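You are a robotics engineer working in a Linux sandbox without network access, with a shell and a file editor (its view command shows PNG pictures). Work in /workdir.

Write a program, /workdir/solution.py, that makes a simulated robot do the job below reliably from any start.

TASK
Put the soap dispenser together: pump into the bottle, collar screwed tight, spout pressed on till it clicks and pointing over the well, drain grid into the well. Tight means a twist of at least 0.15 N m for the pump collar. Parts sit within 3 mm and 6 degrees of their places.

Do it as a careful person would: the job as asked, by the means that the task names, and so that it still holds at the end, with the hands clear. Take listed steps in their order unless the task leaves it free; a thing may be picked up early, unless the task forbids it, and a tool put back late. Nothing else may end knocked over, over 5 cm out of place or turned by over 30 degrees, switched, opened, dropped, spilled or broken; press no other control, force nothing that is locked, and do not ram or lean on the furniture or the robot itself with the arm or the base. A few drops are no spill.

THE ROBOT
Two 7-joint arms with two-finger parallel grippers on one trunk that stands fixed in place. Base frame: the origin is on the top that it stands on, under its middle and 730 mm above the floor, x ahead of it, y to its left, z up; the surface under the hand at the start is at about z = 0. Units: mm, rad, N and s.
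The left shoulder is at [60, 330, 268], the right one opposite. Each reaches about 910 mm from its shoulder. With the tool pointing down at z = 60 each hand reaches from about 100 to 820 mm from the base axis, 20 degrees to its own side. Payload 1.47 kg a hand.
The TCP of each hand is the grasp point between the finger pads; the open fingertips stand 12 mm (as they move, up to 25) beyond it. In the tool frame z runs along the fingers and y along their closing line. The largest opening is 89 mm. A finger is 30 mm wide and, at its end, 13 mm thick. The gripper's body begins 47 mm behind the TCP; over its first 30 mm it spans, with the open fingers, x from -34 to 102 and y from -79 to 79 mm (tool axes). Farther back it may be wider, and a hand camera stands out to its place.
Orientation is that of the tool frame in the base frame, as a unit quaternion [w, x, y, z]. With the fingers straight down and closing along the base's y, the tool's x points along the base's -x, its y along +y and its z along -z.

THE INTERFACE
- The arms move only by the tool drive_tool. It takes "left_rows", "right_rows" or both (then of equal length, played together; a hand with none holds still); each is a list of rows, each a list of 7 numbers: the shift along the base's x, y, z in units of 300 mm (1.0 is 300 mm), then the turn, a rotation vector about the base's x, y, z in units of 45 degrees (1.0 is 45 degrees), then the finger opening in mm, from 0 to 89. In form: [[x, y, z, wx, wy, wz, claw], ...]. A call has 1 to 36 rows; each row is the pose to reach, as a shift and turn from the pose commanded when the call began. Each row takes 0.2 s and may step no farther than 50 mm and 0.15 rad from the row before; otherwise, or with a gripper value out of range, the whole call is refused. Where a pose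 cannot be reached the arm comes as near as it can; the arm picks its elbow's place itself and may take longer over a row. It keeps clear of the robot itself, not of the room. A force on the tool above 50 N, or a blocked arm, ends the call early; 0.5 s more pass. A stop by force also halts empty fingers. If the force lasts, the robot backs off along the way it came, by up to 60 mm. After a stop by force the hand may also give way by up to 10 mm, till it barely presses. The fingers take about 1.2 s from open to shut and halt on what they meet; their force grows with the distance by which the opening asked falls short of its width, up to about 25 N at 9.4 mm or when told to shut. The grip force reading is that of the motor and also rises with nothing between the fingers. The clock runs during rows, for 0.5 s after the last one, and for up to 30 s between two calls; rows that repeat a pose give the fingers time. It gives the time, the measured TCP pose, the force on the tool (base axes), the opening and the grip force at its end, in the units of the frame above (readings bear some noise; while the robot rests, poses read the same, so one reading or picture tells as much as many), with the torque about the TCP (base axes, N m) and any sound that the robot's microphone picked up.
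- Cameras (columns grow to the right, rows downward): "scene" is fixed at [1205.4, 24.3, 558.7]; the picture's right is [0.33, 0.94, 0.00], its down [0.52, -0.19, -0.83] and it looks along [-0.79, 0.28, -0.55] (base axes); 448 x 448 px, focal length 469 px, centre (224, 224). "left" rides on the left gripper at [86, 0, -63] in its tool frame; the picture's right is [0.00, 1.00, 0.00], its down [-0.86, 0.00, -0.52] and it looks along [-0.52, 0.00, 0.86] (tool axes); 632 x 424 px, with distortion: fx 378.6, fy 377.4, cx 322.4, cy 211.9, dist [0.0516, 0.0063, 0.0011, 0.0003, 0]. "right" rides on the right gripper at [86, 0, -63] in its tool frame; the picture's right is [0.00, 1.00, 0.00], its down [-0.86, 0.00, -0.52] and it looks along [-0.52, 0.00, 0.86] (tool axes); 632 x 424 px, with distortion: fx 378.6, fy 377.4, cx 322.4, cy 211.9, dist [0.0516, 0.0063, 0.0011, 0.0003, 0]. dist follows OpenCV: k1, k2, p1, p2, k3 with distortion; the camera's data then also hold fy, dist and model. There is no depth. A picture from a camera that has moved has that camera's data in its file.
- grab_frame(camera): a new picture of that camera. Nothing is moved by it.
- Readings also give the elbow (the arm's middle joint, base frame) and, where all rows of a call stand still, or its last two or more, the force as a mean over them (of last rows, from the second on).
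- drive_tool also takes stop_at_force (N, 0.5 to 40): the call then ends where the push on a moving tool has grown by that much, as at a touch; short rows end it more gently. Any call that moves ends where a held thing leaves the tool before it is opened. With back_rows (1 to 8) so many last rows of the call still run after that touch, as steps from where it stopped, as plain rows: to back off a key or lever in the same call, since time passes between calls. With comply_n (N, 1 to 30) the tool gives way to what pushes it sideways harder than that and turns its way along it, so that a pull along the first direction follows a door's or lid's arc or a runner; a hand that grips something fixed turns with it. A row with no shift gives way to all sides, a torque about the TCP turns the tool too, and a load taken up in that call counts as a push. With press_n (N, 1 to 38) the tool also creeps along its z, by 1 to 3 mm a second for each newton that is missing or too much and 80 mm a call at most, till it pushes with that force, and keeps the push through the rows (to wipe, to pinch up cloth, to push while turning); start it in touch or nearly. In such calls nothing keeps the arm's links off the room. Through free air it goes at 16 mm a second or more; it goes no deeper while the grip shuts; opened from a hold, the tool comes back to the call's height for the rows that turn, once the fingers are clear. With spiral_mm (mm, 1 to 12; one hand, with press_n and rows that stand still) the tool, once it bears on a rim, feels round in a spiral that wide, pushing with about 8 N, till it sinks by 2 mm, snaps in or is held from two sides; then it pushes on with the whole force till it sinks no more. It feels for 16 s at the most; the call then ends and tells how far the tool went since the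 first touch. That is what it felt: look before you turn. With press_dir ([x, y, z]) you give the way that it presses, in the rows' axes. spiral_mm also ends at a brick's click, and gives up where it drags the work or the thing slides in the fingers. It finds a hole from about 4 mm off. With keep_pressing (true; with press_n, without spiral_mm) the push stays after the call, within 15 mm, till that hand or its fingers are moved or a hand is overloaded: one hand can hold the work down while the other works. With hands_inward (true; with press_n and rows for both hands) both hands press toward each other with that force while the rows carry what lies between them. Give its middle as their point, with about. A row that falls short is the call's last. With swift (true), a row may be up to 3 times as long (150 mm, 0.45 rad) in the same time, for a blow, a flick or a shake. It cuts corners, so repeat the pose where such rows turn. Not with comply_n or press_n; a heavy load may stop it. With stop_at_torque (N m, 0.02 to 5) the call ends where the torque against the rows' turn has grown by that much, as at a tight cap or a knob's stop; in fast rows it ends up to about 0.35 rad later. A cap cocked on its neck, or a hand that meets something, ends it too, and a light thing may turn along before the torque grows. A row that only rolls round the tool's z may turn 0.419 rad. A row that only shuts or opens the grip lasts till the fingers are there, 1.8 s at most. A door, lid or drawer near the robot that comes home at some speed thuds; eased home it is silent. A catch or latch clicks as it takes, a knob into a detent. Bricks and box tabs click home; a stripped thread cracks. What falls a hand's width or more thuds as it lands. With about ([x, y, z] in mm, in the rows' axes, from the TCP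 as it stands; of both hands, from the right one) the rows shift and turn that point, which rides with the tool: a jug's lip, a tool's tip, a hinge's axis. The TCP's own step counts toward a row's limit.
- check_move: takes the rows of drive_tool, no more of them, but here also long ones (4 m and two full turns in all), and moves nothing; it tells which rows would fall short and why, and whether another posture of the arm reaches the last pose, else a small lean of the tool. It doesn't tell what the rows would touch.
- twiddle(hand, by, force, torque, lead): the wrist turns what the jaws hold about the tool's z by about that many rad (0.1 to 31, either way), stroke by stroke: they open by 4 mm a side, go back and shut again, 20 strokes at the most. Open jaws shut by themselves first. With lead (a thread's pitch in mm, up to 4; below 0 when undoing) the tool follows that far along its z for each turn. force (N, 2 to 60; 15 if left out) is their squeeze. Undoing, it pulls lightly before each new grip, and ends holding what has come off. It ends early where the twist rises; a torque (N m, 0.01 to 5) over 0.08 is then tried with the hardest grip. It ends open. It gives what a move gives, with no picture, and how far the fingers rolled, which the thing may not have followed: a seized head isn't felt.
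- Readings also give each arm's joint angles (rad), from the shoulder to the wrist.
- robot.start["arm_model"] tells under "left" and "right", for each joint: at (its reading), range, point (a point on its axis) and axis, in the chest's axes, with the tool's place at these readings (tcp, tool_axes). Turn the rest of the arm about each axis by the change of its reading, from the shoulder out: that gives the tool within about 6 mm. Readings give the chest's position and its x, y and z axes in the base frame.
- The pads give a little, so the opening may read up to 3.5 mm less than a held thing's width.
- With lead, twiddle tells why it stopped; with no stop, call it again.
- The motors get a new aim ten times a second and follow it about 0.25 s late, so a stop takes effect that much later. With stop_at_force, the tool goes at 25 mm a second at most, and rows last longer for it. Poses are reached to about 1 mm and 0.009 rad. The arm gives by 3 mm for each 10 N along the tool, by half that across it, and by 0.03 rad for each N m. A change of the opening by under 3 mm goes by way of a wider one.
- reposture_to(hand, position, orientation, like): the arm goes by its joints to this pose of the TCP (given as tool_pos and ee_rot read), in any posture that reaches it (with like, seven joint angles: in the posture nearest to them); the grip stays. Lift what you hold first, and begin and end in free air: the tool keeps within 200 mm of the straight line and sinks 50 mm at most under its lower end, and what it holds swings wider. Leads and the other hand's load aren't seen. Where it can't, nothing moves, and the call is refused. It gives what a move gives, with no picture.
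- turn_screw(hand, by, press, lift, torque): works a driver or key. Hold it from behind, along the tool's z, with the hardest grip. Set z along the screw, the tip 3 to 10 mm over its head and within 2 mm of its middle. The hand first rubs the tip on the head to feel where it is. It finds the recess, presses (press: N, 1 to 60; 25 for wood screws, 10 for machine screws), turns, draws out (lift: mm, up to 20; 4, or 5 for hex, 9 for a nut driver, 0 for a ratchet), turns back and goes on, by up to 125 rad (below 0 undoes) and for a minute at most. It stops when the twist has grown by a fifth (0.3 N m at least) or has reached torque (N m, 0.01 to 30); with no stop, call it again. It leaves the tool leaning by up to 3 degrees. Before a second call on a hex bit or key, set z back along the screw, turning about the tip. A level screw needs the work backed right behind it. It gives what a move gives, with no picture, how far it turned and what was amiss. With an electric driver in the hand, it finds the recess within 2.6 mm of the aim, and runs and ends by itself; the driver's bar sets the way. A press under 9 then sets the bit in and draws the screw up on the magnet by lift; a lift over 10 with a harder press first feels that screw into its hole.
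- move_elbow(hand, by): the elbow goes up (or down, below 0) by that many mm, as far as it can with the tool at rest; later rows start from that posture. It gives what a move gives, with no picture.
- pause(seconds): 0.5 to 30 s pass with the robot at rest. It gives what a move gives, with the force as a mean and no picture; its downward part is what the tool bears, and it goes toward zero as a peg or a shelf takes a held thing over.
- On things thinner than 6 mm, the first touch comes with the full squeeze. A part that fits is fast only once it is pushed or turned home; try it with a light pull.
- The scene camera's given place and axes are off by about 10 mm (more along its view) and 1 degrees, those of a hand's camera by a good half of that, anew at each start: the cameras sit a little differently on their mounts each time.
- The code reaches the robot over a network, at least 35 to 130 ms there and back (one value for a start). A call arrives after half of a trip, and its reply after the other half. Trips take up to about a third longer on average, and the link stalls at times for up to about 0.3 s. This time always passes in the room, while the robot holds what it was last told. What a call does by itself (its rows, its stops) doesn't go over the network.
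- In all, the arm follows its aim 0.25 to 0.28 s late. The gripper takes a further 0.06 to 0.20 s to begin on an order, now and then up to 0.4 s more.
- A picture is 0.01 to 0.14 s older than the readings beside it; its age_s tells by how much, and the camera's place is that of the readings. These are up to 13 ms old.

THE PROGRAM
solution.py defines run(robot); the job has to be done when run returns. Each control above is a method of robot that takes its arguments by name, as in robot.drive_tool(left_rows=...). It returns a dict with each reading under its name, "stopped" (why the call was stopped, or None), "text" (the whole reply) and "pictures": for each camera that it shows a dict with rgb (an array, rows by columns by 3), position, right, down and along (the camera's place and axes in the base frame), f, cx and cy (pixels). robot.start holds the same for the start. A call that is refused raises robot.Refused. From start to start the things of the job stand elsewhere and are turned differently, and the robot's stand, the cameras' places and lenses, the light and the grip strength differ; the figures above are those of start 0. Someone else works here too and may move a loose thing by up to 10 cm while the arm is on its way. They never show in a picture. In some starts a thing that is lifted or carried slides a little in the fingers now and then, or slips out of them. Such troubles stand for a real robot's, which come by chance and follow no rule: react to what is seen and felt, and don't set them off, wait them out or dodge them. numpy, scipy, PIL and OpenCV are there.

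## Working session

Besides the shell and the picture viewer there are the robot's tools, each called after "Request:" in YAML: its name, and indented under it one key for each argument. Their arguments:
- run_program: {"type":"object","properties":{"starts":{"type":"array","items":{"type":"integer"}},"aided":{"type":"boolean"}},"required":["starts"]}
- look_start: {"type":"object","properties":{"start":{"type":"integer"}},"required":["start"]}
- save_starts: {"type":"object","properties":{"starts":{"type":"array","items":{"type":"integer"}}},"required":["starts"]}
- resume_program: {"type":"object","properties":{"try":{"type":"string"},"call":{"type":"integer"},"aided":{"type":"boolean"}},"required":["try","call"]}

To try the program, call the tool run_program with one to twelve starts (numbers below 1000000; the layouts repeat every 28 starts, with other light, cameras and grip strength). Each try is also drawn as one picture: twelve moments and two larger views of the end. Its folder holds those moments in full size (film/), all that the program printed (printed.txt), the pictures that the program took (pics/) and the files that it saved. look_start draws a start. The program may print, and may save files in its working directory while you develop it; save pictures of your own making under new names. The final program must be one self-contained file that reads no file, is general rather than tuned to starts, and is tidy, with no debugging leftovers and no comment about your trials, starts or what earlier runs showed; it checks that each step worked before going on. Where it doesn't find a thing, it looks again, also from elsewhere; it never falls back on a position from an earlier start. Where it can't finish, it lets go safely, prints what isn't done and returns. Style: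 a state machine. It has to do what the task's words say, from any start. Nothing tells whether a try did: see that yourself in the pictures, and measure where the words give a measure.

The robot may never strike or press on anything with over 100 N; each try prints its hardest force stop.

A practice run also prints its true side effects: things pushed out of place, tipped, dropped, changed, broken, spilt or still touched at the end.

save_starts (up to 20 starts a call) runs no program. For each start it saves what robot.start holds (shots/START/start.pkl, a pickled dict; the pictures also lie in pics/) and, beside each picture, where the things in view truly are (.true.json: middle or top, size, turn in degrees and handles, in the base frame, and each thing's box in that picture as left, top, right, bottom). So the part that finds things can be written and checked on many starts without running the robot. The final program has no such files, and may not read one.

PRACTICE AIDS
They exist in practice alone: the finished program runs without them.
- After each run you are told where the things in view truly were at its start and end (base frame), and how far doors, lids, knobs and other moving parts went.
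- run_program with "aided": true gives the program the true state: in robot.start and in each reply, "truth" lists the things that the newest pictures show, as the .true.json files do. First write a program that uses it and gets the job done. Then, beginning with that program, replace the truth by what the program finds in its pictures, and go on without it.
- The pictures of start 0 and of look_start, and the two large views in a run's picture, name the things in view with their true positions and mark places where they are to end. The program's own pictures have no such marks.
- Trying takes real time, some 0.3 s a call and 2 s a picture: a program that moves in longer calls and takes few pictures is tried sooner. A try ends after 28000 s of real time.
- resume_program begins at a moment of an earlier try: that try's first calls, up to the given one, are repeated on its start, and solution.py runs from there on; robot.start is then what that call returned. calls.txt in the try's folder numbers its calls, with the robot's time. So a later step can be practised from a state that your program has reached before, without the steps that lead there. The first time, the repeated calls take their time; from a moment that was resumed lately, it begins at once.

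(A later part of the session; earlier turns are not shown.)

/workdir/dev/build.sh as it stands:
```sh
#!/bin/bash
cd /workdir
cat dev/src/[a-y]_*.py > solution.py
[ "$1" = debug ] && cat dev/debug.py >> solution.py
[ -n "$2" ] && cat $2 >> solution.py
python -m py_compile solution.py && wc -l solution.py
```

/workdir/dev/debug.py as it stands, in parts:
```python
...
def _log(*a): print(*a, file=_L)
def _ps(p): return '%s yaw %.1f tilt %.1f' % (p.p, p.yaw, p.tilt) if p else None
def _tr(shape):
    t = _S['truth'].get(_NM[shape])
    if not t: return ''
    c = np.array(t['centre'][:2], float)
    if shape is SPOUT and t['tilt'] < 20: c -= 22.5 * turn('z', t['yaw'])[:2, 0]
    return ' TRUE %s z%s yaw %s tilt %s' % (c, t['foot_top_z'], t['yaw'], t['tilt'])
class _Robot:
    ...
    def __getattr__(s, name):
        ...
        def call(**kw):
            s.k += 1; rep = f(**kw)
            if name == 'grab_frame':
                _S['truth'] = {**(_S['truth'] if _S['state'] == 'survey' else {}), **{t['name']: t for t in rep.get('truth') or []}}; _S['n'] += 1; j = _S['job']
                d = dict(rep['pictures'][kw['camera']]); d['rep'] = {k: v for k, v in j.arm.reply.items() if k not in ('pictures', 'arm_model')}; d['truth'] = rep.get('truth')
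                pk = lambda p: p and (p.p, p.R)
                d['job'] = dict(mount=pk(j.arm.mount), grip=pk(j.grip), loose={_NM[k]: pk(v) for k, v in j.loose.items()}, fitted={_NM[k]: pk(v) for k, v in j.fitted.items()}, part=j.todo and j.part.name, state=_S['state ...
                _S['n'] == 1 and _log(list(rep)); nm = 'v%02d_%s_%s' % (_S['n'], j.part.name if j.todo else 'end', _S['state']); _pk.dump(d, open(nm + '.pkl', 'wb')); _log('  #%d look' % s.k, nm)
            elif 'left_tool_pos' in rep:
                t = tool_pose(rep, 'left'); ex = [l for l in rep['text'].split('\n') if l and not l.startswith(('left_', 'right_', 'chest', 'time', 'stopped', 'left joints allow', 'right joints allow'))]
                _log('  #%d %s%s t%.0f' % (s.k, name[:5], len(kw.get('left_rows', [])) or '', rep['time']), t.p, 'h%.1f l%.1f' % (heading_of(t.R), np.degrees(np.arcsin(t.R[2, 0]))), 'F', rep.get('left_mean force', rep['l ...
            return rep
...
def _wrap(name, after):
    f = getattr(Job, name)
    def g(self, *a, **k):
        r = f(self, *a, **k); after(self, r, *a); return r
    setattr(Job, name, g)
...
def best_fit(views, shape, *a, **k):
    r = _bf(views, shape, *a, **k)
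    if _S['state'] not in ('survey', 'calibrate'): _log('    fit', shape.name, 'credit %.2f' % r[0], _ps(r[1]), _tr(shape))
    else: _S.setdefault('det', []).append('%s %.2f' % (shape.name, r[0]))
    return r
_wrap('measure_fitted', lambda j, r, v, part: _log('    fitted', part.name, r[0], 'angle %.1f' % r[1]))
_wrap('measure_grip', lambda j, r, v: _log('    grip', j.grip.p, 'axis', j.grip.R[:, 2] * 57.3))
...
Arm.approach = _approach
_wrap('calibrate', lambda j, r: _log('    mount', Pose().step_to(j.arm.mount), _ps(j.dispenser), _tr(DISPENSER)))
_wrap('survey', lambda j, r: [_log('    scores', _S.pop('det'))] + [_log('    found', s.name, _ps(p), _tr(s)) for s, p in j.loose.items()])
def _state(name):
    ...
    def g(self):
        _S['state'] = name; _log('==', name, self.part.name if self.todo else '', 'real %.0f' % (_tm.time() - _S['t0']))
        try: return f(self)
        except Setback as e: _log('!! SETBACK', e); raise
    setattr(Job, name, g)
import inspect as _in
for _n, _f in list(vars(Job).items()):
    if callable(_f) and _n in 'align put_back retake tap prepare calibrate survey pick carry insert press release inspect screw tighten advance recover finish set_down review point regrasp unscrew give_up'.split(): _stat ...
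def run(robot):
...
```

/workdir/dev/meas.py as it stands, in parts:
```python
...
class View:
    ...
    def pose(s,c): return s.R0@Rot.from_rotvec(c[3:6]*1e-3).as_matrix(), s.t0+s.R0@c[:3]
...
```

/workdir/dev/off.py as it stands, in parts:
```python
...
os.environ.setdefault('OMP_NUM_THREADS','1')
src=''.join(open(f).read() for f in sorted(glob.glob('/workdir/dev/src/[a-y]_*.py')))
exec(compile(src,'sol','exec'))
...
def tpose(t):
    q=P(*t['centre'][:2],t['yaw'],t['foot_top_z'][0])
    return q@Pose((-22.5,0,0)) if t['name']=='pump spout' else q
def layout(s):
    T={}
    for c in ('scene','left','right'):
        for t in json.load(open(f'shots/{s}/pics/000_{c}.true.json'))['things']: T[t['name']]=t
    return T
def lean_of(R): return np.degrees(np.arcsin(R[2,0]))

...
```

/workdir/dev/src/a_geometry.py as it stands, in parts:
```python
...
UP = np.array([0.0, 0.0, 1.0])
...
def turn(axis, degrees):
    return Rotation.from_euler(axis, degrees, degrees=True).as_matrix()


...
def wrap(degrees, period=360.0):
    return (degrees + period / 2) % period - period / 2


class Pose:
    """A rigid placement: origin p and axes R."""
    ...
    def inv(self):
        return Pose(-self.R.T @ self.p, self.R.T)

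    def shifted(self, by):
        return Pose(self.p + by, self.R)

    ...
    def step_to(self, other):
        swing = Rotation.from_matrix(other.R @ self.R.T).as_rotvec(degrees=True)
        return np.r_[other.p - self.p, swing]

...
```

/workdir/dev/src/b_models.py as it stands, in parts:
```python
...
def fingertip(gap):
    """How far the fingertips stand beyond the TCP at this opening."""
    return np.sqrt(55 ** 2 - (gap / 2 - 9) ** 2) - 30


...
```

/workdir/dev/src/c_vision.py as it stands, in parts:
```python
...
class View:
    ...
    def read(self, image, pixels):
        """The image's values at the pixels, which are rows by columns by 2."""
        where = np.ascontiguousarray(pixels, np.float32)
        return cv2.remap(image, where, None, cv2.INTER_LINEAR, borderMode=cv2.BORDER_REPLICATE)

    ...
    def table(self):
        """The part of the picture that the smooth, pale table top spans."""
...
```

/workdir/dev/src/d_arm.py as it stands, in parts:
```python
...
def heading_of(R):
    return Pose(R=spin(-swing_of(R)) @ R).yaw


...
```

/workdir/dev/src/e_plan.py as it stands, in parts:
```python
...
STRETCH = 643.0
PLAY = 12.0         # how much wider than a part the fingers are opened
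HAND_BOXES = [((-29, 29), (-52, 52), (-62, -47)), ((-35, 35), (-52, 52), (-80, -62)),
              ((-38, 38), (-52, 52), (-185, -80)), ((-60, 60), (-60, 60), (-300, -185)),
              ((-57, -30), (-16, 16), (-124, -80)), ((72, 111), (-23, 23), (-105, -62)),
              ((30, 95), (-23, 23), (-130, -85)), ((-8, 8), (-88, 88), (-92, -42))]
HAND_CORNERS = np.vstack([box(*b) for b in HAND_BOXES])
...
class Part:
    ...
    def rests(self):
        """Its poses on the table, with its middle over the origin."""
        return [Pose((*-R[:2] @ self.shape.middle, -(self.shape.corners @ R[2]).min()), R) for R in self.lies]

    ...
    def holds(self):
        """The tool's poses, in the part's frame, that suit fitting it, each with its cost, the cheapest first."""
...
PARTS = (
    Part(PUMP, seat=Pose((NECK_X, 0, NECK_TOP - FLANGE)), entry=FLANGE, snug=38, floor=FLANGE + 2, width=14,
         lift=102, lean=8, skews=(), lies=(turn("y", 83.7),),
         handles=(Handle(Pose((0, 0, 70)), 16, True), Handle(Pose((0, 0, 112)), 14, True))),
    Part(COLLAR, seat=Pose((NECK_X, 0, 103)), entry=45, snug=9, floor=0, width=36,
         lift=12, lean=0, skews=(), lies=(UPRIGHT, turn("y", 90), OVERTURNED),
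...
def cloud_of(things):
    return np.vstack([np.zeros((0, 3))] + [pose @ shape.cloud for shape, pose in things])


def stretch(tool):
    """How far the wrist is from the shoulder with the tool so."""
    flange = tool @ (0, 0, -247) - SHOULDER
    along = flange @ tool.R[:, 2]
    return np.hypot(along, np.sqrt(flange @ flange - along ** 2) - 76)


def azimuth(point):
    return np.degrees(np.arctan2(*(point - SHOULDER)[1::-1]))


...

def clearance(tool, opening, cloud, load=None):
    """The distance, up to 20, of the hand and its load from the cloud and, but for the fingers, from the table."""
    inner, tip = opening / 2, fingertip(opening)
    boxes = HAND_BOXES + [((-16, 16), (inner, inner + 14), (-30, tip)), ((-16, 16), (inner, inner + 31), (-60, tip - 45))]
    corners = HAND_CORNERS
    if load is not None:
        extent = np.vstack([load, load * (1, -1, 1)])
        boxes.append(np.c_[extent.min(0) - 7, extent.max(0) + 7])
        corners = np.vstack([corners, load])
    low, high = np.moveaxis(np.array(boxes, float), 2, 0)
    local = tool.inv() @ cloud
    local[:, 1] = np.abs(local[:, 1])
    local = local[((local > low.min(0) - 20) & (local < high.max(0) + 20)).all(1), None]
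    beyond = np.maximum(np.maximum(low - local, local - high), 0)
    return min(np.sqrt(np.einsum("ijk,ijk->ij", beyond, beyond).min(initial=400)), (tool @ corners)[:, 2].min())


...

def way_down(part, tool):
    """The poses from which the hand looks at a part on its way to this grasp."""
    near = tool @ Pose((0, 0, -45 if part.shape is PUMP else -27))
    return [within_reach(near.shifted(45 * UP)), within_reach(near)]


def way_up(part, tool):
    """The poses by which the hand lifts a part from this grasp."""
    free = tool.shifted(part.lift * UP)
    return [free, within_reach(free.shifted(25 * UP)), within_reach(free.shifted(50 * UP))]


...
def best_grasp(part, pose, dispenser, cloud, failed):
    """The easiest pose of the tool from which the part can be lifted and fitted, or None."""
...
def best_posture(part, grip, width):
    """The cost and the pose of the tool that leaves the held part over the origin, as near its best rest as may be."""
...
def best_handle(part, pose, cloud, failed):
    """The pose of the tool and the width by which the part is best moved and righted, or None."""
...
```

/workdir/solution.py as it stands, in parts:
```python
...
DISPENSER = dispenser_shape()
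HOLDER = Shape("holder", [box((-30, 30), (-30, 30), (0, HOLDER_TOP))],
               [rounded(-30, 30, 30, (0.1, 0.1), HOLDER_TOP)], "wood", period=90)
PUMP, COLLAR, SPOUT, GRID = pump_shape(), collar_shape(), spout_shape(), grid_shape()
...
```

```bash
sub(B,'def finger_boxes(gap):','def pad_middle(gap):\n    return fingertip(gap) - 8\n\n\ndef finger_boxes(gap):')
sub(C,'ON_TABLE = (30, 30, 0, 0, 0, 30)\n','ON_TABLE = (30, 30, 0, 0, 0, 30)\nANYHOW = (20, 20, 8, 12, 12, 20)\n')
sub(C,'''        self.fingers = self.silhouette(''','''        self.aim = self.eye.p - self.eye.R[:, 2] * self.eye.p[2] / self.eye.R[2, 2]     # on the table
        self.fingers = self.silhouette(''')
sub(C,'''    def covered(self, mask, pixels):''','''    @functools.cached_property
    def bare(self):
        """Where the picture shows the table with nothing on it."""
        grey = cv2.GaussianBlur(self.rgb.mean(2), (0, 0), 1.2)
        rough = cv2.morphologyEx(grey, cv2.MORPH_GRADIENT, np.ones((3, 3), np.uint8)) > 9
        return self.colours["pale"] & self.table & (1 - grown(rough.astype(np.uint8) | self.fingers, 4))

    def covered(self, mask, pixels):''')
s=open(C).read(); i=s.index('def best_fit'); j=s.index('def direction_maps'); k=s.index('def detect')
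s=s[:i]+'''def best_fit(views, shape, starts, doubt, others, share=0.25, axes=None, wariness=0.0):
    """The credit and the pose of the best of the fits from these starts.

    wariness is the credit that is taken off for each mm or degree away from the first start.
    """
    def tried(start, reaches=(7, 4, 2)):
        pose, _ = fit(views, shape, start, doubt, others, reaches, axes)
        score = np.mean([credit(view, shape, pose, others, share) for view in views])
        return score - wariness * np.linalg.norm(starts[0].step_to(pose)), pose

    def best(found):
        return max(found, key=lambda entry: entry[0])

    if not starts:
        return 0.0, None
    score, pose = best(map(tried, starts))
    if score < 0.9:
        score, pose = best([(score, pose), tried(starts[0], (2, 2, 2)), tried(starts[0], (14, 8, 4, 2))])
    return best([(score, pose)] + [tried(pose @ alike, (2, 1.5)) for alike in shape.alikes])


'''+s[j:k]+'''def free_spots(views, cell=8):
    """Places on the table round which these views show nothing."""
    xs, ys = np.arange(400, 900, cell), np.arange(-250, 750, cell)
    cells = box(xs, ys, [0])
    bare = np.zeros(len(cells), np.uint8)
    for view in views:
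        pixels = view.project(cells)
        bare |= view.inside(pixels) & view.covered(view.bare, pixels)
    room = cv2.distanceTransform(np.pad(bare.reshape(len(xs), len(ys)), 1), cv2.DIST_L2, 5)[1:-1, 1:-1]
    return cells[room.ravel() * cell > min(65, 0.9 * room.max() * cell)]
'''
open(C,'w').write(s)
sub(D,'        self.sounds = ""\n','        self.clicked = False    # whether the last that was heard of the spout was its snap\n')
sub(D,'''        self.sounds += "".join(text for text in reply["text"].splitlines() if text.startswith("heard"))
''','''        for sound in re.findall("snap|pop", "".join(re.findall("heard:.*", reply["text"]))):
            self.clicked = sound == "snap"
''')
sub(D,'raise Setback("the arm was stopped: " + stopped)','raise Setback("the arm was stopped: " + stopped.split(": ")[-1].split(";")[0])')
sub(A,'import itertools\n','import itertools\nimport re\n')
E
cat > dev/t9.py <<'E'
exec(open('dev/off.py').read())
for s in range(28):
    T=layout(s)
    try: W={n:(sh,tpose(T[k])) for n,k,sh in (('d','soap dispenser',DISPENSER),('h','pump holder',HOLDER),('pump','soap pump',PUMP),('collar','pump collar',COLLAR),('spout','pump spout',SPOUT),('grid','drain grid',GRID))}
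    except KeyError as e: print(s,'missing',e); continue
    row=[]; t0=time.time()
    for part in PARTS:
        cloud=cloud_of([x for n,x in W.items() if n!=part.name]); pose=W[part.name][1]
        g=best_grasp(part,pose,W['d'][1],cloud,[])
        if g is None: row.append('%s NONE %s'%(part.name,pose.p))
        else:
            gr=squared(part,g.inv()@pose); c,seat=best_seat(part,gr,W['d'][1],cloud); tl=seat@gr.inv()
            row.append('h%.0f l%.0f s%.0f c%.0f>%.0f'%(heading_of(g.R),lean_of(g.R),np.degrees(g.R[2,1]),clearance(g,part.width+12,cloud),clearance(tl,part.width+12,cloud)))
        W[part.name]=(part.shape,W['d'][1]@part.seat)
    print(s,' | '.join(row),'%.1fs'%(time.time()-t0))
E
timeout 500 python dev/t9.py
```

```text
0 h-21 l8 s0 c5>6 | h-10 l8 s0 c19>11 | h49 l0 s0 c17>14 | h-93 l-20 s0 c20>7 12.7s
1 h-7 l8 s0 c5>6 | h-34 l0 s0 c20>11 | h86 l-12 s0 c15>15 | h88 l-20 s0 c20>7 13.0s
2 h-9 l16 s0 c5>7 | h12 l8 s0 c15>11 | h78 l-20 s0 c4>15 | h78 l-20 s0 c20>7 9.1s
3 h-23 l8 s0 c5>6 | h-17 l12 s0 c20>11 | h60 l-4 s0 c18>15 | h82 l-20 s0 c20>7 12.3s
4 h-13 l8 s0 c5>6 | h-68 l-4 s0 c18>11 | h101 l0 s0 c18>14 | h95 l-20 s0 c20>7 10.6s
5 h-18 l8 s0 c5>6 | h-24 l0 s0 c17>11 | h-64 l8 s0 c2>15 | h80 l-20 s0 c20>7 11.8s
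6 h-21 l8 s0 c5>6 | h6 l0 s0 c4>11 | h97 l-8 s0 c20>15 | h95 l-20 s0 c20>7 10.0s
7 h-21 l8 s0 c5>6 | h-23 l4 s0 c8>11 | h86 l-4 s0 c19>15 | h-47 l-20 s0 c20>7 10.6s
8 h-18 l16 s0 c5>7 | h-27 l0 s0 c17>11 | h-45 l16 s0 c16>15 | h72 l-20 s0 c20>7 6.7s
9 h-7 l8 s0 c5>6 | h-12 l4 s0 c20>11 | h-56 l-4 s0 c16>15 | h103 l-20 s0 c20>7 12.4s
10 h-20 l8 s0 c5>6 | h-92 l-8 s0 c15>11 | h94 l-20 s0 c12>15 | h106 l-20 s0 c20>7 14.8s
11 h-16 l8 s0 c5>6 | h-30 l4 s0 c20>11 | h-52 l0 s0 c20>14 | h69 l-16 s0 c20>7 12.0s
12 h-27 l8 s0 c5>6 | h-33 l12 s0 c17>11 | h-77 l16 s0 c20>15 | h83 l-20 s0 c20>7 10.7s
13 h-31 l8 s0 c5>6 | h-61 l-4 s0 c20>11 | h-46 l0 s0 c20>14 | h98 l-20 s0 c20>7 12.5s
14 h-11 l8 s0 c5>6 | h-37 l8 s0 c6>11 | h-74 l8 s0 c18>15 | h116 l-20 s0 c20>7 11.2s
15 h-18 l12 s0 c5>7 | h-33 l0 s0 c18>11 | h59 l24 s0 c17>15 | h110 l-20 s0 c20>7 9.6s
16 h-18 l8 s0 c5>6 | h-100 l-4 s0 c16>11 | h87 l-4 s0 c19>15 | h90 l-20 s0 c20>7 11.2s
17 h-12 l8 s0 c5>6 | h-79 l0 s0 c16>11 | h63 l-12 s3 c11>15 | h110 l-20 s0 c20>7 12.5s
18 h-17 l8 s0 c5>6 | h-33 l12 s0 c20>11 | h88 l0 s0 c16>14 | h79 l-16 s0 c20>7 10.8s
19 h-9 l12 s0 c5>7 | h-62 l0 s0 c20>11 | h92 l-12 s0 c11>15 | h108 l-20 s0 c20>7 8.3s
20 h-29 l8 s0 c5>6 | h-12 l0 s0 c18>11 | h86 l0 s0 c16>14 | h94 l-20 s0 c20>7 10.4s
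21 h-16 l8 s0 c5>6 | h-6 l4 s0 c6>11 | h78 l0 s0 c20>14 | h69 l-20 s0 c20>7 10.8s
22 missing 'pump holder'
23 h-15 l8 s0 c5>6 | h-56 l0 s0 c20>11 | h83 l0 s0 c19>14 | h86 l-20 s0 c20>7 11.3s
24 h-17 l8 s0 c5>6 | h-25 l12 s0 c17>11 | h69 l-8 s0 c15>15 | h-86 l-20 s0 c20>7 9.2s
25 h-12 l8 s0 c5>6 | h-27 l0 s0 c20>11 | h48 l-8 s0 c15>15 | h114 l-20 s0 c20>7 12.4s
26 h-8 l8 s0 c5>6 | h-18 l8 s0 c20>11 | h82 l-16 s0 c11>15 | h-90 l-20 s0 c20>7 13.7s
27 h-20 l8 s0 c5>6 | h-67 l0 s0 c20>11 | h80 l-20 s0 c13>15 | h111 l-20 s0 c20>7 11.6s
```

```bash
cd /workdir; cat > dev/sub.py <<'E'
A,B,C,D,E_,F=['/workdir/dev/src/'+n for n in ('a_geometry.py','b_models.py','c_vision.py','d_arm.py','e_plan.py','f_job.py')]
def sub(f,a,b):
    s=open(f).read(); assert s.count(a)==1,(f,a,s.count(a)); open(f,'w').write(s.replace(a,b))
def cut(f,a,z,b):
    s=open(f).read(); i=s.index(a); j=s.index(z,i); open(f,'w').write(s[:i]+b+s[j:])
E
python - <<'E'
exec(open('dev/sub.py').read())
cut(E_,'def clearance(','def way_down','''def clearance(tool, opening, cloud, load=None, deftness=1):
    """The distance, up to 20, of the hand and its load from the cloud and, but for the fingers, from the table.

    That of the fingertips, whose place is known best, counts deftness times.
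    """
    inner, tip = opening / 2, fingertip(opening)
    boxes = [((-16, 16), (inner, inner + 14), (-30, tip)), ((-16, 16), (inner, inner + 31), (-60, tip - 45)), *HAND_BOXES]
    corners = HAND_CORNERS
    if load is not None:
        extent = np.vstack([load, load * (1, -1, 1)])
        boxes.append(np.c_[extent.min(0) - 7, extent.max(0) + 7])
        corners = np.vstack([corners, load])
    low, high = np.moveaxis(np.array(boxes, float), 2, 0)
    local = tool.inv() @ cloud
    local[:, 1] = np.abs(local[:, 1])
    local = local[((local > low.min(0) - 20) & (local < high.max(0) + 20)).all(1), None]
    beyond = np.maximum(np.maximum(low - local, local - high), 0)
    distances = np.sqrt(np.einsum("ijk,ijk->ij", beyond, beyond).min(0, initial=400))
    return min(deftness * distances[0], *distances[1:], (tool @ corners)[:, 2].min())


def strain(tools, width, cloud):
    """How awkward these poses of the tool are; infinite if one can't be taken."""
    reach = max(stretch(tool) for tool in tools)
    roll = max(abs(wrap(heading_of(tool.R) - azimuth(tool.p))) for tool in tools)
    if reach > STRETCH or roll > 140:
        return np.inf
    room = 20
    for tool in tools:
        room = min(room, clearance(tool, width + PLAY, cloud, deftness=3.5))
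        if room < 6:
            return np.inf
    return max(reach - STRETCH + 20, 0) + max(roll - 100, 0) / 2 + roll / 20 + 0.4 * max(16 - room, 0) ** 2


''')
E
sed -i 's/clearance(g,part.width+12,cloud),clearance(tl,part.width+12,cloud)/clearance(g,part.width+12,cloud,deftness=3.5),clearance(tl,part.width+12,cloud,deftness=3.5)/' dev/t9.py
timeout 500 python dev/t9.py | awk '{gsub(/ s0/,""); gsub(/>20/,""); gsub(/ c20/,""); print}'
```

```text
0 h-21 l8 c16 | h-10 l8 c19 | h49 l0 c17 | h-93 l-20>19 1.5s
1 h-17 l8 c16 | h-34 l0 | h86 l-12 c15 | h88 l-20>19 0.5s
2 h-19 l16 c16 | h12 l8 c15 | h-80 l20 c11 | h78 l-20>19 2.4s
3 h-23 l8 c16 | h-17 l12 | h60 l-4 c18 | h82 l-20>19 0.6s
4 h-23 l8 c16 | h-58 l-4 c16 | h101 l0 c18 | h95 l-20>19 0.6s
5 h-18 l8 c16 | h-24 l0 c17 | h-54 l12 s3 c6 | h80 l-20>19 3.4s
6 h-21 l8 c16 | collar NONE [729.  80.   0.] | h97 l-8 | h95 l-20>19 1.5s
7 h-21 l8 c16 | h-23 l4 c8 | h86 l0 c15 | h-47 l-20>19 1.0s
8 h-18 l16 c16 | h-27 l0 c17 | h-45 l16 c16 | h72 l-20>19 0.6s
9 h-27 l8 c16 | h-12 l4 | h-56 l0 c14 | h103 l-20>19 0.9s
10 h-20 l8 c16 | h-92 l-8 c15 | h94 l-20 c12 | h106 l-20>19 0.9s
11 h-16 l8 c16 | h-30 l4 | h-52 l0 | h-111 l-20>19 0.8s
12 h-27 l8 c16 | h-33 l12 c17 | h-77 l16 | h83 l-20>19 0.6s
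13 h-21 l8 c16 | h-61 l0 c15 | h-46 l0 | h98 l-20>19 0.8s
14 h-21 l8 c16 | h-37 l8 c10 | h-74 l4 c14 | h116 l-20>19 1.0s
15 h-18 l12 c17 | h-33 l0 c18 | h59 l24 c17 | h110 l-20>19 1.3s
16 h-18 l8 c16 | h50 l16 c16 | h87 l-4 c19 | h90 l-20>19 0.8s
17 h-12 l8 c17 | h-79 l0 c16 | h63 l-12 s3 c11 | h110 l-20>19 1.4s
18 h-17 l8 c16 | h-33 l12 | h88 l0 c16 | h79 l-20>19 0.7s
19 h-19 l12 c16 | h-62 l0 | h92 l-12 c11 | h108 l-20>19 1.1s
20 h-19 l8 c16 | h-52 l0 c16 | h86 l0 c16 | h94 l-20>19 0.5s
21 h-16 l8 c16 | h-16 l4 c8 | h78 l0 | h69 l-20>19 1.3s
22 missing 'pump holder'
23 h-25 l8 c16 | h-56 l0 | h83 l0 c19 | h86 l-20>19 0.4s
24 h-27 l8 c16 | h-25 l12 c17 | h69 l-8 c15 | h-86 l-20>19 0.6s
25 h-12 l8 c17 | h-27 l0 | h48 l-8 c15 | h114 l-20>19 0.7s
26 h-18 l8 c16 | h-18 l8 | h82 l-16 c11 | h-90 l-20>19 1.4s
27 h-20 l8 c16 | h-67 l0 | h80 l-20 c13 | h111 l-20>19 1.5s
```

```bash
cd /workdir; cat > dev/t11.py <<'E'
exec(open('dev/off.py').read())
for s,name in ((5,'spout'),(6,'collar'),(7,'collar'),(21,'collar')):
    T=layout(s); W={n:(sh,tpose(T[k])) for n,k,sh in (('d','soap dispenser',DISPENSER),('h','pump holder',HOLDER),('collar','pump collar',COLLAR),('spout','pump spout',SPOUT),('grid','drain grid',GRID))}
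    part=next(p for p in PARTS if p.name==name); pose=W[name][1]
    if name=='spout': del W['collar']
    print(s,{k:(v[1].p[:2].tolist(),round(v[1].yaw)) for k,v in W.items()})
    cloud=cloud_of([x for n,x in W.items() if n!=name]); t0=time.time()
    g=best_grasp(part,pose,W['d'][1],cloud,[]); t1=time.time(); h=best_handle(part,pose,cloud,[])
    for tag,t in (('direct',g),('handle',h and h[0])):
        if t: print('  ',tag,'h%.0f l%.0f s%.0f'%(heading_of(t.R),lean_of(t.R),np.degrees(t.R[2,1])),'stretch %.0f'%stretch(t),{n:round(clearance(t,part.width+12,cloud_of([x]),deftness=3.5),1) for n,x in W.items() if n!=name},h and h[1])
    print('   %.1f %.1f s'%(t1-t0,time.time()-t1))
    best=max(((min(clearance(q,part.width+12,cloud,deftness=3.5) for q in [pose@hd,*way_down(part,pose@hd),*way_up(part,pose@hd)]),c,pose@hd) for c,hd in part.holds[::3] if stretch((pose@hd).shifted(12*UP))<STRETCH and abs(wrap(heading_of((pose@hd).R)))<150),key=cost_of)
    print('   roomiest',best[:2],heading_of(best[2].R),lean_of(best[2].R))
E
timeout 500 python dev/t11.py
```

```text
5 {'d': ([627.0, 269.0], 90), 'h': ([697.0, 91.0], 112), 'spout': ([716.4432426509925, 167.1683461587901], 104), 'grid': ([656.0, 495.0], 80)}
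   direct h-54 l12 s3 stretch 569 {'d': np.float64(6.0), 'h': np.float64(7.5), 'grid': np.float64(20.0)} 7
   handle h104 l0 s-12 stretch 638 {'d': np.float64(1.7), 'h': np.float64(20.0), 'grid': np.float64(20.0)} 7
   3.0 0.7 s
   roomiest (np.float64(7.366735122903638), 101.0) -53.15599880645468 15.910018796768552
6 {'d': ([626.0, 284.0], 90), 'h': ([657.0, 88.0], 99), 'collar': ([729.0, 80.0], 76), 'spout': ([745.7420602266158, 165.66771158807026], 97), 'grid': ([743.0, 345.0], 95)}
   1.2 0.4 s
   roomiest (np.float64(1.3974756487764353), 22) -4.000000000000021 4.0
7 {'d': ([591.0, 283.0], 94), 'h': ([652.0, 91.0], 109), 'collar': ([752.0, 81.0], 127), 'spout': ([749.4304793407572, 146.55480886915396], 86), 'grid': ([655.0, 480.0], 133)}
   direct h-23 l4 s0 stretch 641 {'d': np.float64(20.0), 'h': np.float64(8.5), 'spout': np.float64(20.0), 'grid': np.float64(20.0)} 36
   handle h31 l6 s0 stretch 643 {'d': np.float64(20.0), 'h': np.float64(7.9), 'spout': np.float64(20.0), 'grid': np.float64(20.0)} 36
   0.7 0.5 s
   roomiest (np.float64(7.770840807701111), 4) -12.999999999999984 4.0
21 {'d': ([597.0, 344.0], 94), 'h': ([670.0, 135.0], 94), 'collar': ([749.0, 109.0], 54), 'spout': ([743.3219869566004, 215.99167898348938], 78), 'grid': ([724.0, 364.0], 69)}
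   direct h-16 l4 s0 stretch 635 {'d': np.float64(20.0), 'h': np.float64(7.6), 'spout': np.float64(20.0), 'grid': np.float64(20.0)} None
   1.0 0.5 s
   roomiest (np.float64(7.90016761794179), 22) 3.99999999999999 4.0
```

```bash
cd /workdir; python - <<'E'
exec(open('dev/sub.py').read())
sub(E_,'clearance(tool, width + PLAY, cloud, deftness=3.5))\n        if room < 6:','clearance(tool, width + PLAY, cloud, deftness=3))\n        if room < 3.5:')
sub(E_,'0.4 * max(16 - room, 0) ** 2','0.4 * max(15 - room, 0) ** 2')
E
cat > dev/t12.py <<'E'
exec(open('dev/off.py').read())
import collections
rng=np.random.default_rng(int(sys.argv[2])); mode=sys.argv[1]; R=collections.defaultdict(collections.Counter); t00=time.time(); bad=[]
while time.time()-t00<float(sys.argv[3]):
    s=rng.integers(28)
    if s==22: continue
    T=layout(s); W={n:(sh,tpose(T[k])) for n,k,sh in (('dispenser','soap dispenser',DISPENSER),('holder','pump holder',HOLDER),('collar','pump collar',COLLAR),('spout','pump spout',SPOUT),('grid','drain grid',GRID))}
    k=rng.integers(1 if mode=='move' else 0,4); part=PARTS[k]; D=W['dispenser'][1]
    for p in PARTS[:k]: W[p.name]=(p.shape,D@p.seat)
    home=(W.pop(part.name)[1] if k else W['holder'][1])@part.shape.middle; cloud=cloud_of(W.values()); a=rng.uniform(0,7)
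    if mode=='move': r=0; c=home+rng.uniform(50,100)*np.array([np.cos(a),np.sin(a),0])
    else: r=rng.integers(len(part.rests)); c=home+rng.uniform()*(D@part.seat.p-home)+rng.uniform(0,90)*np.array([np.cos(a),np.sin(a),0])
    pose=Pose((*c[:2],0),turn('z',rng.uniform(0,360)))@part.rests[r]; own=pose@part.shape.cloud
    if own[:,0].max()>790 or cKDTree(cloud[:,:2]).query(own[:,:2])[0].min()<(10 if mode=='move' else 1): continue
    g=best_grasp(part,pose,D,cloud,[]); key=(part.name,int(r))
    if g: R[key]['direct']+=1; continue
    h=best_handle(part,pose,cloud,[])
    if h:
        gr=h[0].inv()@pose; R[key]['h%d'%(round((best_posture(part,gr,h[1])[1]@gr).tilt/15)*15)]+=1
    else:
        without=lambda n: cloud_of([v for q,v in W.items() if q not in n])
        free=lambda n: bool(best_handle(part,pose,without(n),[]))
        R[key]['NONE '+('holder' if free(['holder']) else 'disp' if free(['dispenser','pump','collar','spout']) else 'other')]+=1
for k in sorted(R): print(k,dict(R[k]))
E
(timeout 560 python dev/t12.py move 1 300 > /tmp/m.txt &) ; timeout 560 python dev/t12.py fall 2 480; cat /tmp/m.txt
```

```text
('collar', 0) {'direct': 89, 'NONE holder': 9, 'NONE disp': 1}
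('collar', 1) {'direct': 14, 'h30': 18, 'NONE holder': 18, 'h45': 17, 'h15': 1, 'h60': 11, 'NONE disp': 3, 'h90': 1}
('collar', 2) {'h90': 56, 'NONE holder': 7, 'h105': 14, 'h120': 5}
('grid', 0) {'direct': 56, 'h0': 2}
('grid', 1) {'h45': 37, 'NONE other': 8, 'NONE disp': 4, 'NONE holder': 1}
('grid', 2) {'h45': 8, 'h75': 17, 'h60': 11, 'h90': 17, 'NONE disp': 1, 'h105': 1}
('pump', 0) {'h90': 53, 'h75': 13, 'NONE holder': 20, 'direct': 20, 'NONE disp': 5}
('spout', 0) {'direct': 57, 'h0': 8, 'NONE disp': 1, 'NONE holder': 2}
('spout', 1) {'h60': 3, 'h30': 22, 'h15': 6, 'h45': 18, 'NONE holder': 5, 'NONE disp': 2}
('spout', 2) {'h45': 15, 'NONE holder': 8, 'h30': 14, 'h15': 3, 'h60': 2}
('spout', 3) {'h105': 25, 'h120': 3, 'h90': 20, 'NONE holder': 6}
('collar', 0) {'direct': 328, 'NONE holder': 1}
('grid', 0) {'direct': 188, 'h0': 2}
('spout', 0) {'direct': 175, 'h0': 6, 'NONE holder': 3}
```

```bash
cd /workdir; python - <<'E'
exec(open('dev/sub.py').read())
G='dev/debug.py'
sub(G,"""    if _S['state'] not in ('survey', 'calibrate'): _log('    fit', shape.name, 'credit %.2f' % r[0], _ps(r[1]), _tr(shape))
    else: _S.setdefault('det', []).append('%s %.2f' % (shape.name, r[0]))""","""    if _S['state'] in ('survey', 'calibrate'): _S.setdefault('det', []).append('%s %.2f' % (shape.name[:4], r[0]))
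    elif _S['state'] != 'search' or len(views) > 1 or r[0] > 0.6: _log('    fit', shape.name, 'credit %.2f' % r[0], _ps(r[1]), _tr(shape))""")
sub(G,"_wrap('measure_fitted', lambda j, r, v, part: _log('    fitted', part.name, r[0], 'angle %.1f' % r[1]))","_wrap('sits_right', lambda j, r, v, part: _log('    fitted', part.name, r, j.fitted[part.shape].p - part.seat.p, _ps(j.fitted[part.shape])))\n_wrap('note', lambda j, r, t: _log('!! SETBACK', t))")
sub(G,"""        try: return f(self)
        except Setback as e: _log('!! SETBACK', e); raise
""","        return f(self)\n")
sub(G,"'align put_back retake tap prepare","'align search lay_down make_room put_back retake tap prepare")
sub(G,"[_log('    scores', _S.pop('det'))]","[_log('    scores', _S.pop('det'), len(j.spots))]")
sub(G,"_log('    mount', Pose().step_to(j.arm.mount),","_log('    mount', _S.pop('det'), Pose().step_to(j.arm.mount),")
sub(G,"_S['state'] == 'survey' else {}","_S['state'] in ('survey', 'search', 'inspect') else {}")
E
dev/build.sh debug
```

```text
1479 solution.py
```

Request:
run_program:
  starts: [0,1,3,6,8,9,10,11]
  aided: true

```text
start 0: the program ran to its end; ended at 474 s after 152 calls; force stops 0; side effects: none; picture: runs/021_start0/film.png
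truly, at the start (base frame, mm): soap dispenser middle [609.0, 323.0, 53.0], turned 79.0 degrees; soap pump middle [632.0, 140.0, 73.0], turned 99.0 degrees; drain grid middle [739.0, 443.0, 17.0], turned 87.0 degrees; pump collar middle [737.0, 69.0, 9.0], turned 110.0 degrees; pump spout middle [726.0, 262.0, 12.0], turned 71.0 degrees; egg middle [418.0, 317.0, 26.0], turned 77.0 degrees; egg middle [418.0, 267.0, 26.0], turned 77.0 degrees; side plate middle [420.0, 300.0, 10.0], turned 90.0 degrees; tea towel middle [452.0, -20.0, 3.0]; pump holder middle [632.0, 140.0, 48.0], turned 99.0 degrees; mug middle [170.0, 220.0, 48.0], turned -130.0 degrees; measuring jug middle [200.0, -20.0, 73.0], turned -120.0 degrees
truly, at the end (base frame, mm): soap dispenser middle [609.0, 323.0, 53.0], turned 78.0 degrees; soap pump middle [596.0, 266.0, 81.0], turned 109.0 degrees; drain grid middle [616.0, 360.0, 25.0], turned -102.0 degrees; pump collar middle [597.0, 266.0, 102.0], turned 120.0 degrees; pump spout middle [601.0, 288.0, 150.0], turned 78.0 degrees; spray bottle trigger middle [502.0, -342.0, 225.0], turned to -0.0 degrees (shut 0.0, open 20.0); pump holder middle [632.0, 140.0, 48.0], turned 99.0 degrees; spray bottle middle [470.0, -360.0, 135.0], turned -150.0 degrees; egg middle [418.0, 317.0, 26.0], turned 77.0 degrees; egg middle [418.0, 267.0, 26.0], turned 77.0 degrees; side plate middle [420.0, 300.0, 10.0], turned 90.0 degrees; kitchen scale middle [240.0, -280.0, 9.0], turned -90.0 degrees
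truly, parts that move: spray bottle trigger turns from 0 (shut) to 20 (open) degrees: -0 at the start, -0 to -0 on the way, -0 at the end
Setback: the spout is not where it was

start 1: the program ran to its end; ended at 432 s after 139 calls; force stops 0; side effects: none; picture: runs/021_start1/film.png
truly, at the start (base frame, mm): soap dispenser middle [613.0, 336.0, 53.0], turned 98.0 degrees; soap pump middle [653.0, 99.0, 73.0], turned 83.0 degrees; drain grid middle [732.0, 372.0, 17.0], turned 88.0 degrees; pump collar middle [608.0, -42.0, 9.0], turned 76.0 degrees; pump spout middle [724.0, 179.0, 12.0], turned 86.0 degrees; egg middle [418.0, 317.0, 26.0], turned 77.0 degrees; tea towel middle [452.0, -20.0, 3.0]; egg middle [418.0, 267.0, 26.0], turned 77.0 degrees; side plate middle [420.0, 300.0, 10.0], turned 90.0 degrees; pump holder middle [653.0, 99.0, 48.0], turned 83.0 degrees; measuring jug middle [200.0, -20.0, 73.0], turned -120.0 degrees; spray bottle trigger middle [502.0, -342.0, 225.0], turned to -0.0 degrees (shut 0.0, open 20.0); spray bottle middle [470.0, -360.0, 135.0], turned -150.0 degrees
truly, at the end (base frame, mm): soap dispenser middle [613.0, 335.0, 53.0], turned 97.0 degrees; soap pump middle [620.0, 278.0, 81.0], turned 96.0 degrees; drain grid middle [608.0, 373.0, 25.0], turned 96.0 degrees; pump collar middle [620.0, 278.0, 102.0], turned 90.0 degrees; pump spout middle [617.0, 300.0, 150.0], turned 97.0 degrees; spray bottle trigger middle [502.0, -342.0, 225.0], turned to -0.0 degrees (shut 0.0, open 20.0); spray bottle middle [470.0, -360.0, 135.0], turned -150.0 degrees; pump holder middle [653.0, 99.0, 48.0], turned 83.0 degrees; egg middle [418.0, 317.0, 26.0], turned 77.0 degrees; egg middle [418.0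, 267.0, 26.0], turned 77.0 degrees; side plate middle [420.0, 300.0, 10.0], turned 90.0 degrees; kitchen scale middle [240.0, -280.0, 9.0], turned -90.0 degrees
truly, parts that move: spray bottle trigger turns from 0 (shut) to 20 (open) degrees: -0 at the start, -0 to -0 on the way, -0 at the end

start 3: the program ran to its end; ended at 820 s after 260 calls; force stops 0; side effects: none; picture: runs/021_start3/film.png
truly, at the start (base frame, mm): soap dispenser middle [623.0, 348.0, 53.0], turned 88.0 degrees; soap pump middle [606.0, 73.0, 73.0], turned 87.0 degrees; drain grid middle [734.0, 332.0, 17.0], turned 82.0 degrees; pump collar middle [759.0, 77.0, 9.0], turned 103.0 degrees; pump spout middle [645.0, 182.0, 12.0], turned 72.0 degrees; egg middle [418.0, 317.0, 26.0], turned 77.0 degrees; egg middle [418.0, 267.0, 26.0], turned 77.0 degrees; side plate middle [420.0, 300.0, 10.0], turned 90.0 degrees; tea towel middle [452.0, -20.0, 3.0]; pump holder middle [606.0, 73.0, 48.0], turned 87.0 degrees; spray bottle trigger middle [502.0, -342.0, 225.0], turned to -0.0 degrees (shut 0.0, open 20.0); measuring jug middle [200.0, -20.0, 73.0], turned -120.0 degrees; mug middle [170.0, 220.0, 48.0], turned -130.0 degrees; spray bottle middle [470.0, -360.0, 135.0], turned -150.0 degrees; kitchen scale middle [240.0, -280.0, 9.0], turned -90.0 degrees
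truly, at the end (base frame, mm): soap dispenser middle [626.0, 349.0, 53.0], turned 83.0 degrees; soap pump middle [619.0, 292.0, 81.0], turned 97.0 degrees; drain grid middle [630.0, 387.0, 25.0], turned 83.0 degrees; pump collar middle [619.0, 292.0, 102.0], turned 101.0 degrees; pump spout middle [622.0, 314.0, 150.0], turned 83.0 degrees; spray bottle trigger middle [502.0, -342.0, 225.0], turned to -0.0 degrees (shut 0.0, open 20.0); spray bottle middle [470.0, -360.0, 135.0], turned -150.0 degrees; egg middle [418.0, 317.0, 26.0], turned 77.0 degrees; egg middle [418.0, 267.0, 26.0], turned 77.0 degrees; pump holder middle [606.0, 73.0, 48.0], turned 87.0 degrees; side plate middle [420.0, 300.0, 10.0], turned 90.0 degrees; kitchen scale middle [240.0, -280.0, 9.0], turned -90.0 degrees; measuring jug middle [200.0, -20.0, 73.0], turned -120.0 degrees
truly, parts that move: spray bottle trigger turns from 0 (shut) to 20 (open) degrees: -0 at the start, -0 to -0 on the way, -0 at the end
Setback: the collar is not where it was
Setback: the grid does not sit right
Setback: the spout is not seen on the dispenser
Setback: there is no room to take the spout

start 6: the program ran to its end; ended at 1572 s after 379 calls; force stops 0; side effects: none; picture: runs/021_start6/film.png
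truly, at the start (base frame, mm): soap dispenser middle [626.0, 284.0, 53.0], turned 90.0 degrees; soap pump middle [657.0, 88.0, 73.0], turned 99.0 degrees; drain grid middle [743.0, 345.0, 17.0], turned 95.0 degrees; pump collar middle [729.0, 80.0, 9.0], turned 76.0 degrees; pump spout middle [743.0, 188.0, 12.0], turned 97.0 degrees; egg middle [418.0, 317.0, 26.0], turned 77.0 degrees; side plate middle [420.0, 300.0, 10.0], turned 90.0 degrees; egg middle [418.0, 267.0, 26.0], turned 77.0 degrees; measuring jug middle [200.0, -20.0, 73.0], turned -120.0 degrees; tea towel middle [452.0, -20.0, 3.0]; spray bottle middle [470.0, -360.0, 135.0], turned -150.0 degrees; pump holder middle [657.0, 88.0, 48.0], turned 99.0 degrees; mug middle [170.0, 220.0, 48.0], turned -130.0 degrees; kitchen scale middle [240.0, -280.0, 9.0], turned -90.0 degrees
truly, at the end (base frame, mm): soap dispenser middle [626.0, 284.0, 53.0], turned 89.0 degrees; soap pump middle [625.0, 226.0, 81.0], turned 106.0 degrees; drain grid middle [743.0, 345.0, 17.0], turned 95.0 degrees; pump collar middle [625.0, 226.0, 102.0], turned 53.0 degrees; pump spout middle [597.0, 361.0, 39.0], turned 168.0 degrees; egg middle [418.0, 317.0, 26.0], turned 77.0 degrees; side plate middle [420.0, 300.0, 10.0], turned 90.0 degrees; egg middle [418.0, 267.0, 26.0], turned 77.0 degrees; spray bottle trigger middle [502.0, -341.0, 225.0], turned to -0.0 degrees (shut 0.0, open 20.0); pump holder middle [657.0, 88.0, 48.0], turned 99.0 degrees; spray bottle middle [470.0, -360.0, 135.0], turned -150.0 degrees; tea towel middle [452.0, -20.0, 3.0]; mug middle [170.0, 220.0, 48.0], turned -130.0 degrees; kitchen scale middle [240.0, -280.0, 9.0], turned -90.0 degrees; measuring jug middle [200.0, -20.0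, 73.0], turned -120.0 degrees
truly, parts that move: spray bottle trigger turns from 0 (shut) to 20 (open) degrees: -0 at the start, -0 to -0 on the way, -0 at the end
Setback: the spout is not seen on the dispenser
Setback: the spout was not found
Setback: the spout was not found
Setback: the spout was not found
Not done: spout, grid

start 8: the program ran to its end; ended at 559 s after 174 calls; force stops 0; side effects: none; picture: runs/021_start8/film.png
truly, at the start (base frame, mm): soap dispenser middle [579.0, 277.0, 53.0], turned 90.0 degrees; soap pump middle [733.0, 92.0, 73.0], turned 112.0 degrees; drain grid middle [601.0, 501.0, 17.0], turned 72.0 degrees; pump collar middle [631.0, 41.0, 9.0], turned 103.0 degrees; pump spout middle [743.0, 201.0, 12.0], turned 135.0 degrees; tea towel middle [452.0, -20.0, 3.0]; egg middle [418.0, 267.0, 26.0], turned 77.0 degrees; egg middle [418.0, 317.0, 26.0], turned 77.0 degrees; side plate middle [420.0, 300.0, 10.0], turned 90.0 degrees; measuring jug middle [200.0, -20.0, 73.0], turned -120.0 degrees; mug middle [170.0, 220.0, 48.0], turned -130.0 degrees; pump holder middle [733.0, 92.0, 48.0], turned 112.0 degrees; spray bottle middle [470.0, -360.0, 135.0], turned -150.0 degrees
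truly, at the end (base frame, mm): soap dispenser middle [579.0, 278.0, 53.0], turned 88.0 degrees; soap pump middle [577.0, 220.0, 81.0], turned 118.0 degrees; drain grid middle [580.0, 314.0, 25.0], turned 89.0 degrees; pump collar middle [577.0, 220.0, 102.0], turned 85.0 degrees; pump spout middle [578.0, 242.0, 150.0], turned 87.0 degrees; spray bottle trigger middle [502.0, -341.0, 225.0], turned to -0.0 degrees (shut 0.0, open 20.0); spray bottle middle [470.0, -360.0, 135.0], turned -150.0 degrees; egg middle [418.0, 317.0, 26.0], turned 77.0 degrees; pump holder middle [733.0, 92.0, 48.0], turned 112.0 degrees; egg middle [418.0, 267.0, 26.0], turned 77.0 degrees; side plate middle [420.0, 300.0, 10.0], turned 90.0 degrees; kitchen scale middle [240.0, -280.0, 9.0], turned -90.0 degrees; measuring jug middle [200.0, -20.0, 73.0], turned -120.0 degrees
truly, parts that move: spray bottle trigger turns from 0 (shut) to 20 (open) degrees: -0 at the start, -0 to -0 on the way, -0 at the end
Setback: the collar is not where it was
Setback: the arm was stopped: the held thing left the tool
The spout has slipped out of the fingers.

start 9: the program ran to its end; ended at 506 s after 176 calls; force stops 0; side effects: none; picture: runs/021_start9/film.png
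truly, at the start (base frame, mm): soap dispenser middle [609.0, 315.0, 53.0], turned 87.0 degrees; soap pump middle [611.0, 86.0, 73.0], turned 83.0 degrees; drain grid middle [642.0, 495.0, 17.0], turned 103.0 degrees; pump collar middle [737.0, 136.0, 9.0], turned 68.0 degrees; pump spout middle [726.0, 307.0, 12.0], turned 112.0 degrees; measuring jug middle [200.0, -20.0, 73.0], turned -120.0 degrees; tea towel middle [452.0, -20.0, 3.0]; egg middle [418.0, 317.0, 26.0], turned 77.0 degrees; side plate middle [420.0, 300.0, 10.0], turned 90.0 degrees; egg middle [418.0, 267.0, 26.0], turned 77.0 degrees; pump holder middle [611.0, 86.0, 48.0], turned 83.0 degrees; spray bottle middle [470.0, -360.0, 135.0], turned -150.0 degrees; kitchen scale middle [240.0, -280.0, 9.0], turned -90.0 degrees
truly, at the end (base frame, mm): soap dispenser middle [609.0, 314.0, 53.0], turned 85.0 degrees; soap pump middle [603.0, 257.0, 81.0], turned 91.0 degrees; drain grid middle [612.0, 352.0, 25.0], turned 86.0 degrees; pump collar middle [604.0, 257.0, 102.0], turned 54.0 degrees; pump spout middle [605.0, 280.0, 150.0], turned 86.0 degrees; spray bottle trigger middle [502.0, -341.0, 225.0], turned to -0.0 degrees (shut 0.0, open 20.0); spray bottle middle [470.0, -360.0, 135.0], turned -150.0 degrees; egg middle [418.0, 317.0, 26.0], turned 77.0 degrees; pump holder middle [611.0, 86.0, 48.0], turned 83.0 degrees; egg middle [418.0, 267.0, 26.0], turned 77.0 degrees; side plate middle [420.0, 300.0, 10.0], turned 90.0 degrees; kitchen scale middle [240.0, -280.0, 9.0], turned -90.0 degrees
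truly, parts that move: spray bottle trigger turns from 0 (shut) to 20 (open) degrees: -0 at the start, -0 to -0 on the way, -0 at the end
Setback: the spout does not sit right

start 10: the program ran to its end; ended at 436 s after 139 calls; force stops 0; side effects: none; picture: runs/021_start10/film.png
truly, at the start (base frame, mm): soap dispenser middle [591.0, 335.0, 53.0], turned 92.0 degrees; soap pump middle [659.0, 118.0, 73.0], turned 90.0 degrees; drain grid middle [733.0, 322.0, 17.0], turned 106.0 degrees; pump collar middle [625.0, 49.0, 9.0], turned 78.0 degrees; pump spout middle [747.0, 176.0, 12.0], turned 106.0 degrees; tea towel middle [452.0, -20.0, 3.0]; egg middle [418.0, 317.0, 26.0], turned 77.0 degrees; egg middle [418.0, 267.0, 26.0], turned 77.0 degrees; side plate middle [420.0, 300.0, 10.0], turned 90.0 degrees; pump holder middle [659.0, 118.0, 48.0], turned 90.0 degrees; mug middle [170.0, 220.0, 48.0], turned -130.0 degrees
truly, at the end (base frame, mm): soap dispenser middle [591.0, 335.0, 53.0], turned 89.0 degrees; soap pump middle [590.0, 277.0, 81.0], turned 112.0 degrees; drain grid middle [591.0, 373.0, 25.0], turned 90.0 degrees; pump collar middle [590.0, 277.0, 102.0], turned 152.0 degrees; pump spout middle [590.0, 300.0, 150.0], turned 90.0 degrees; spray bottle trigger middle [502.0, -342.0, 225.0], turned to -0.0 degrees (shut 0.0, open 20.0); pump holder middle [659.0, 118.0, 48.0], turned 90.0 degrees; spray bottle middle [470.0, -360.0, 135.0], turned -150.0 degrees; egg middle [418.0, 317.0, 26.0], turned 77.0 degrees; egg middle [418.0, 267.0, 26.0], turned 77.0 degrees; side plate middle [420.0, 300.0, 10.0], turned 90.0 degrees; kitchen scale middle [240.0, -280.0, 9.0], turned -90.0 degrees; measuring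 jug middle [200.0, -20.0, 73.0], turned -120.0 degrees
truly, parts that move: spray bottle trigger turns from 0 (shut) to 20 (open) degrees: -0 at the start, -0 to -0 on the way, -0 at the end

start 11: the program ran to its end; ended at 1662 s after 455 calls; force stops 0; side effects: none; picture: runs/021_start11/film.png
truly, at the start (base frame, mm): soap dispenser middle [586.0, 343.0, 53.0], turned 91.0 degrees; soap pump middle [655.0, 109.0, 73.0], turned 114.0 degrees; drain grid middle [712.0, 483.0, 17.0], turned 69.0 degrees; pump collar middle [676.0, -24.0, 9.0], turned 110.0 degrees; pump spout middle [710.0, 309.0, 12.0], turned 128.0 degrees; egg middle [418.0, 317.0, 26.0], turned 77.0 degrees; egg middle [418.0, 267.0, 26.0], turned 77.0 degrees; side plate middle [420.0, 300.0, 10.0], turned 90.0 degrees; tea towel middle [452.0, -20.0, 3.0]; pump holder middle [655.0, 109.0, 48.0], turned 114.0 degrees; measuring jug middle [200.0, -20.0, 73.0], turned -120.0 degrees; mug middle [170.0, 220.0, 48.0], turned -130.0 degrees
truly, at the end (base frame, mm): soap dispenser middle [587.0, 344.0, 53.0], turned 87.0 degrees; soap pump middle [584.0, 286.0, 81.0], turned 117.0 degrees; drain grid middle [590.0, 381.0, 25.0], turned 87.0 degrees; pump collar middle [585.0, 286.0, 102.0], turned 121.0 degrees; pump spout middle [585.0, 308.0, 150.0], turned 87.0 degrees; spray bottle trigger middle [502.0, -342.0, 225.0], turned to -0.0 degrees (shut 0.0, open 20.0); pump holder middle [655.0, 109.0, 48.0], turned 114.0 degrees; spray bottle middle [470.0, -360.0, 135.0], turned -150.0 degrees; egg middle [418.0, 317.0, 26.0], turned 77.0 degrees; egg middle [418.0, 267.0, 26.0], turned 77.0 degrees; side plate middle [420.0, 300.0, 10.0],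 turned 90.0 degrees; kitchen scale middle [240.0, -280.0, 9.0], turned -90.0 degrees; measuring jug middle [200.0, -20.0, 73.0], turned -120.0 degrees
truly, parts that move: spray bottle trigger turns from 0 (shut) to 20 (open) degrees: -0 at the start, -0 to -0 on the way, -0 at the end
Setback: the spout is not where it was
Setback: the arm was stopped: the held thing left the tool
The spout has slipped out of the fingers.
Setback: there is no room to take the spout
Setback: there is no room to take the spout
Setback: the spout was laid down to be taken anew
Setback: the spout was laid down to be taken anew
Setback: the arm was stopped: the force on the tool changed by as much as was asked
Setback: the spout was laid down to be taken anew
Setback: the spout was laid down to be taken anew
Setback: the grid stopped 7 mm short
```

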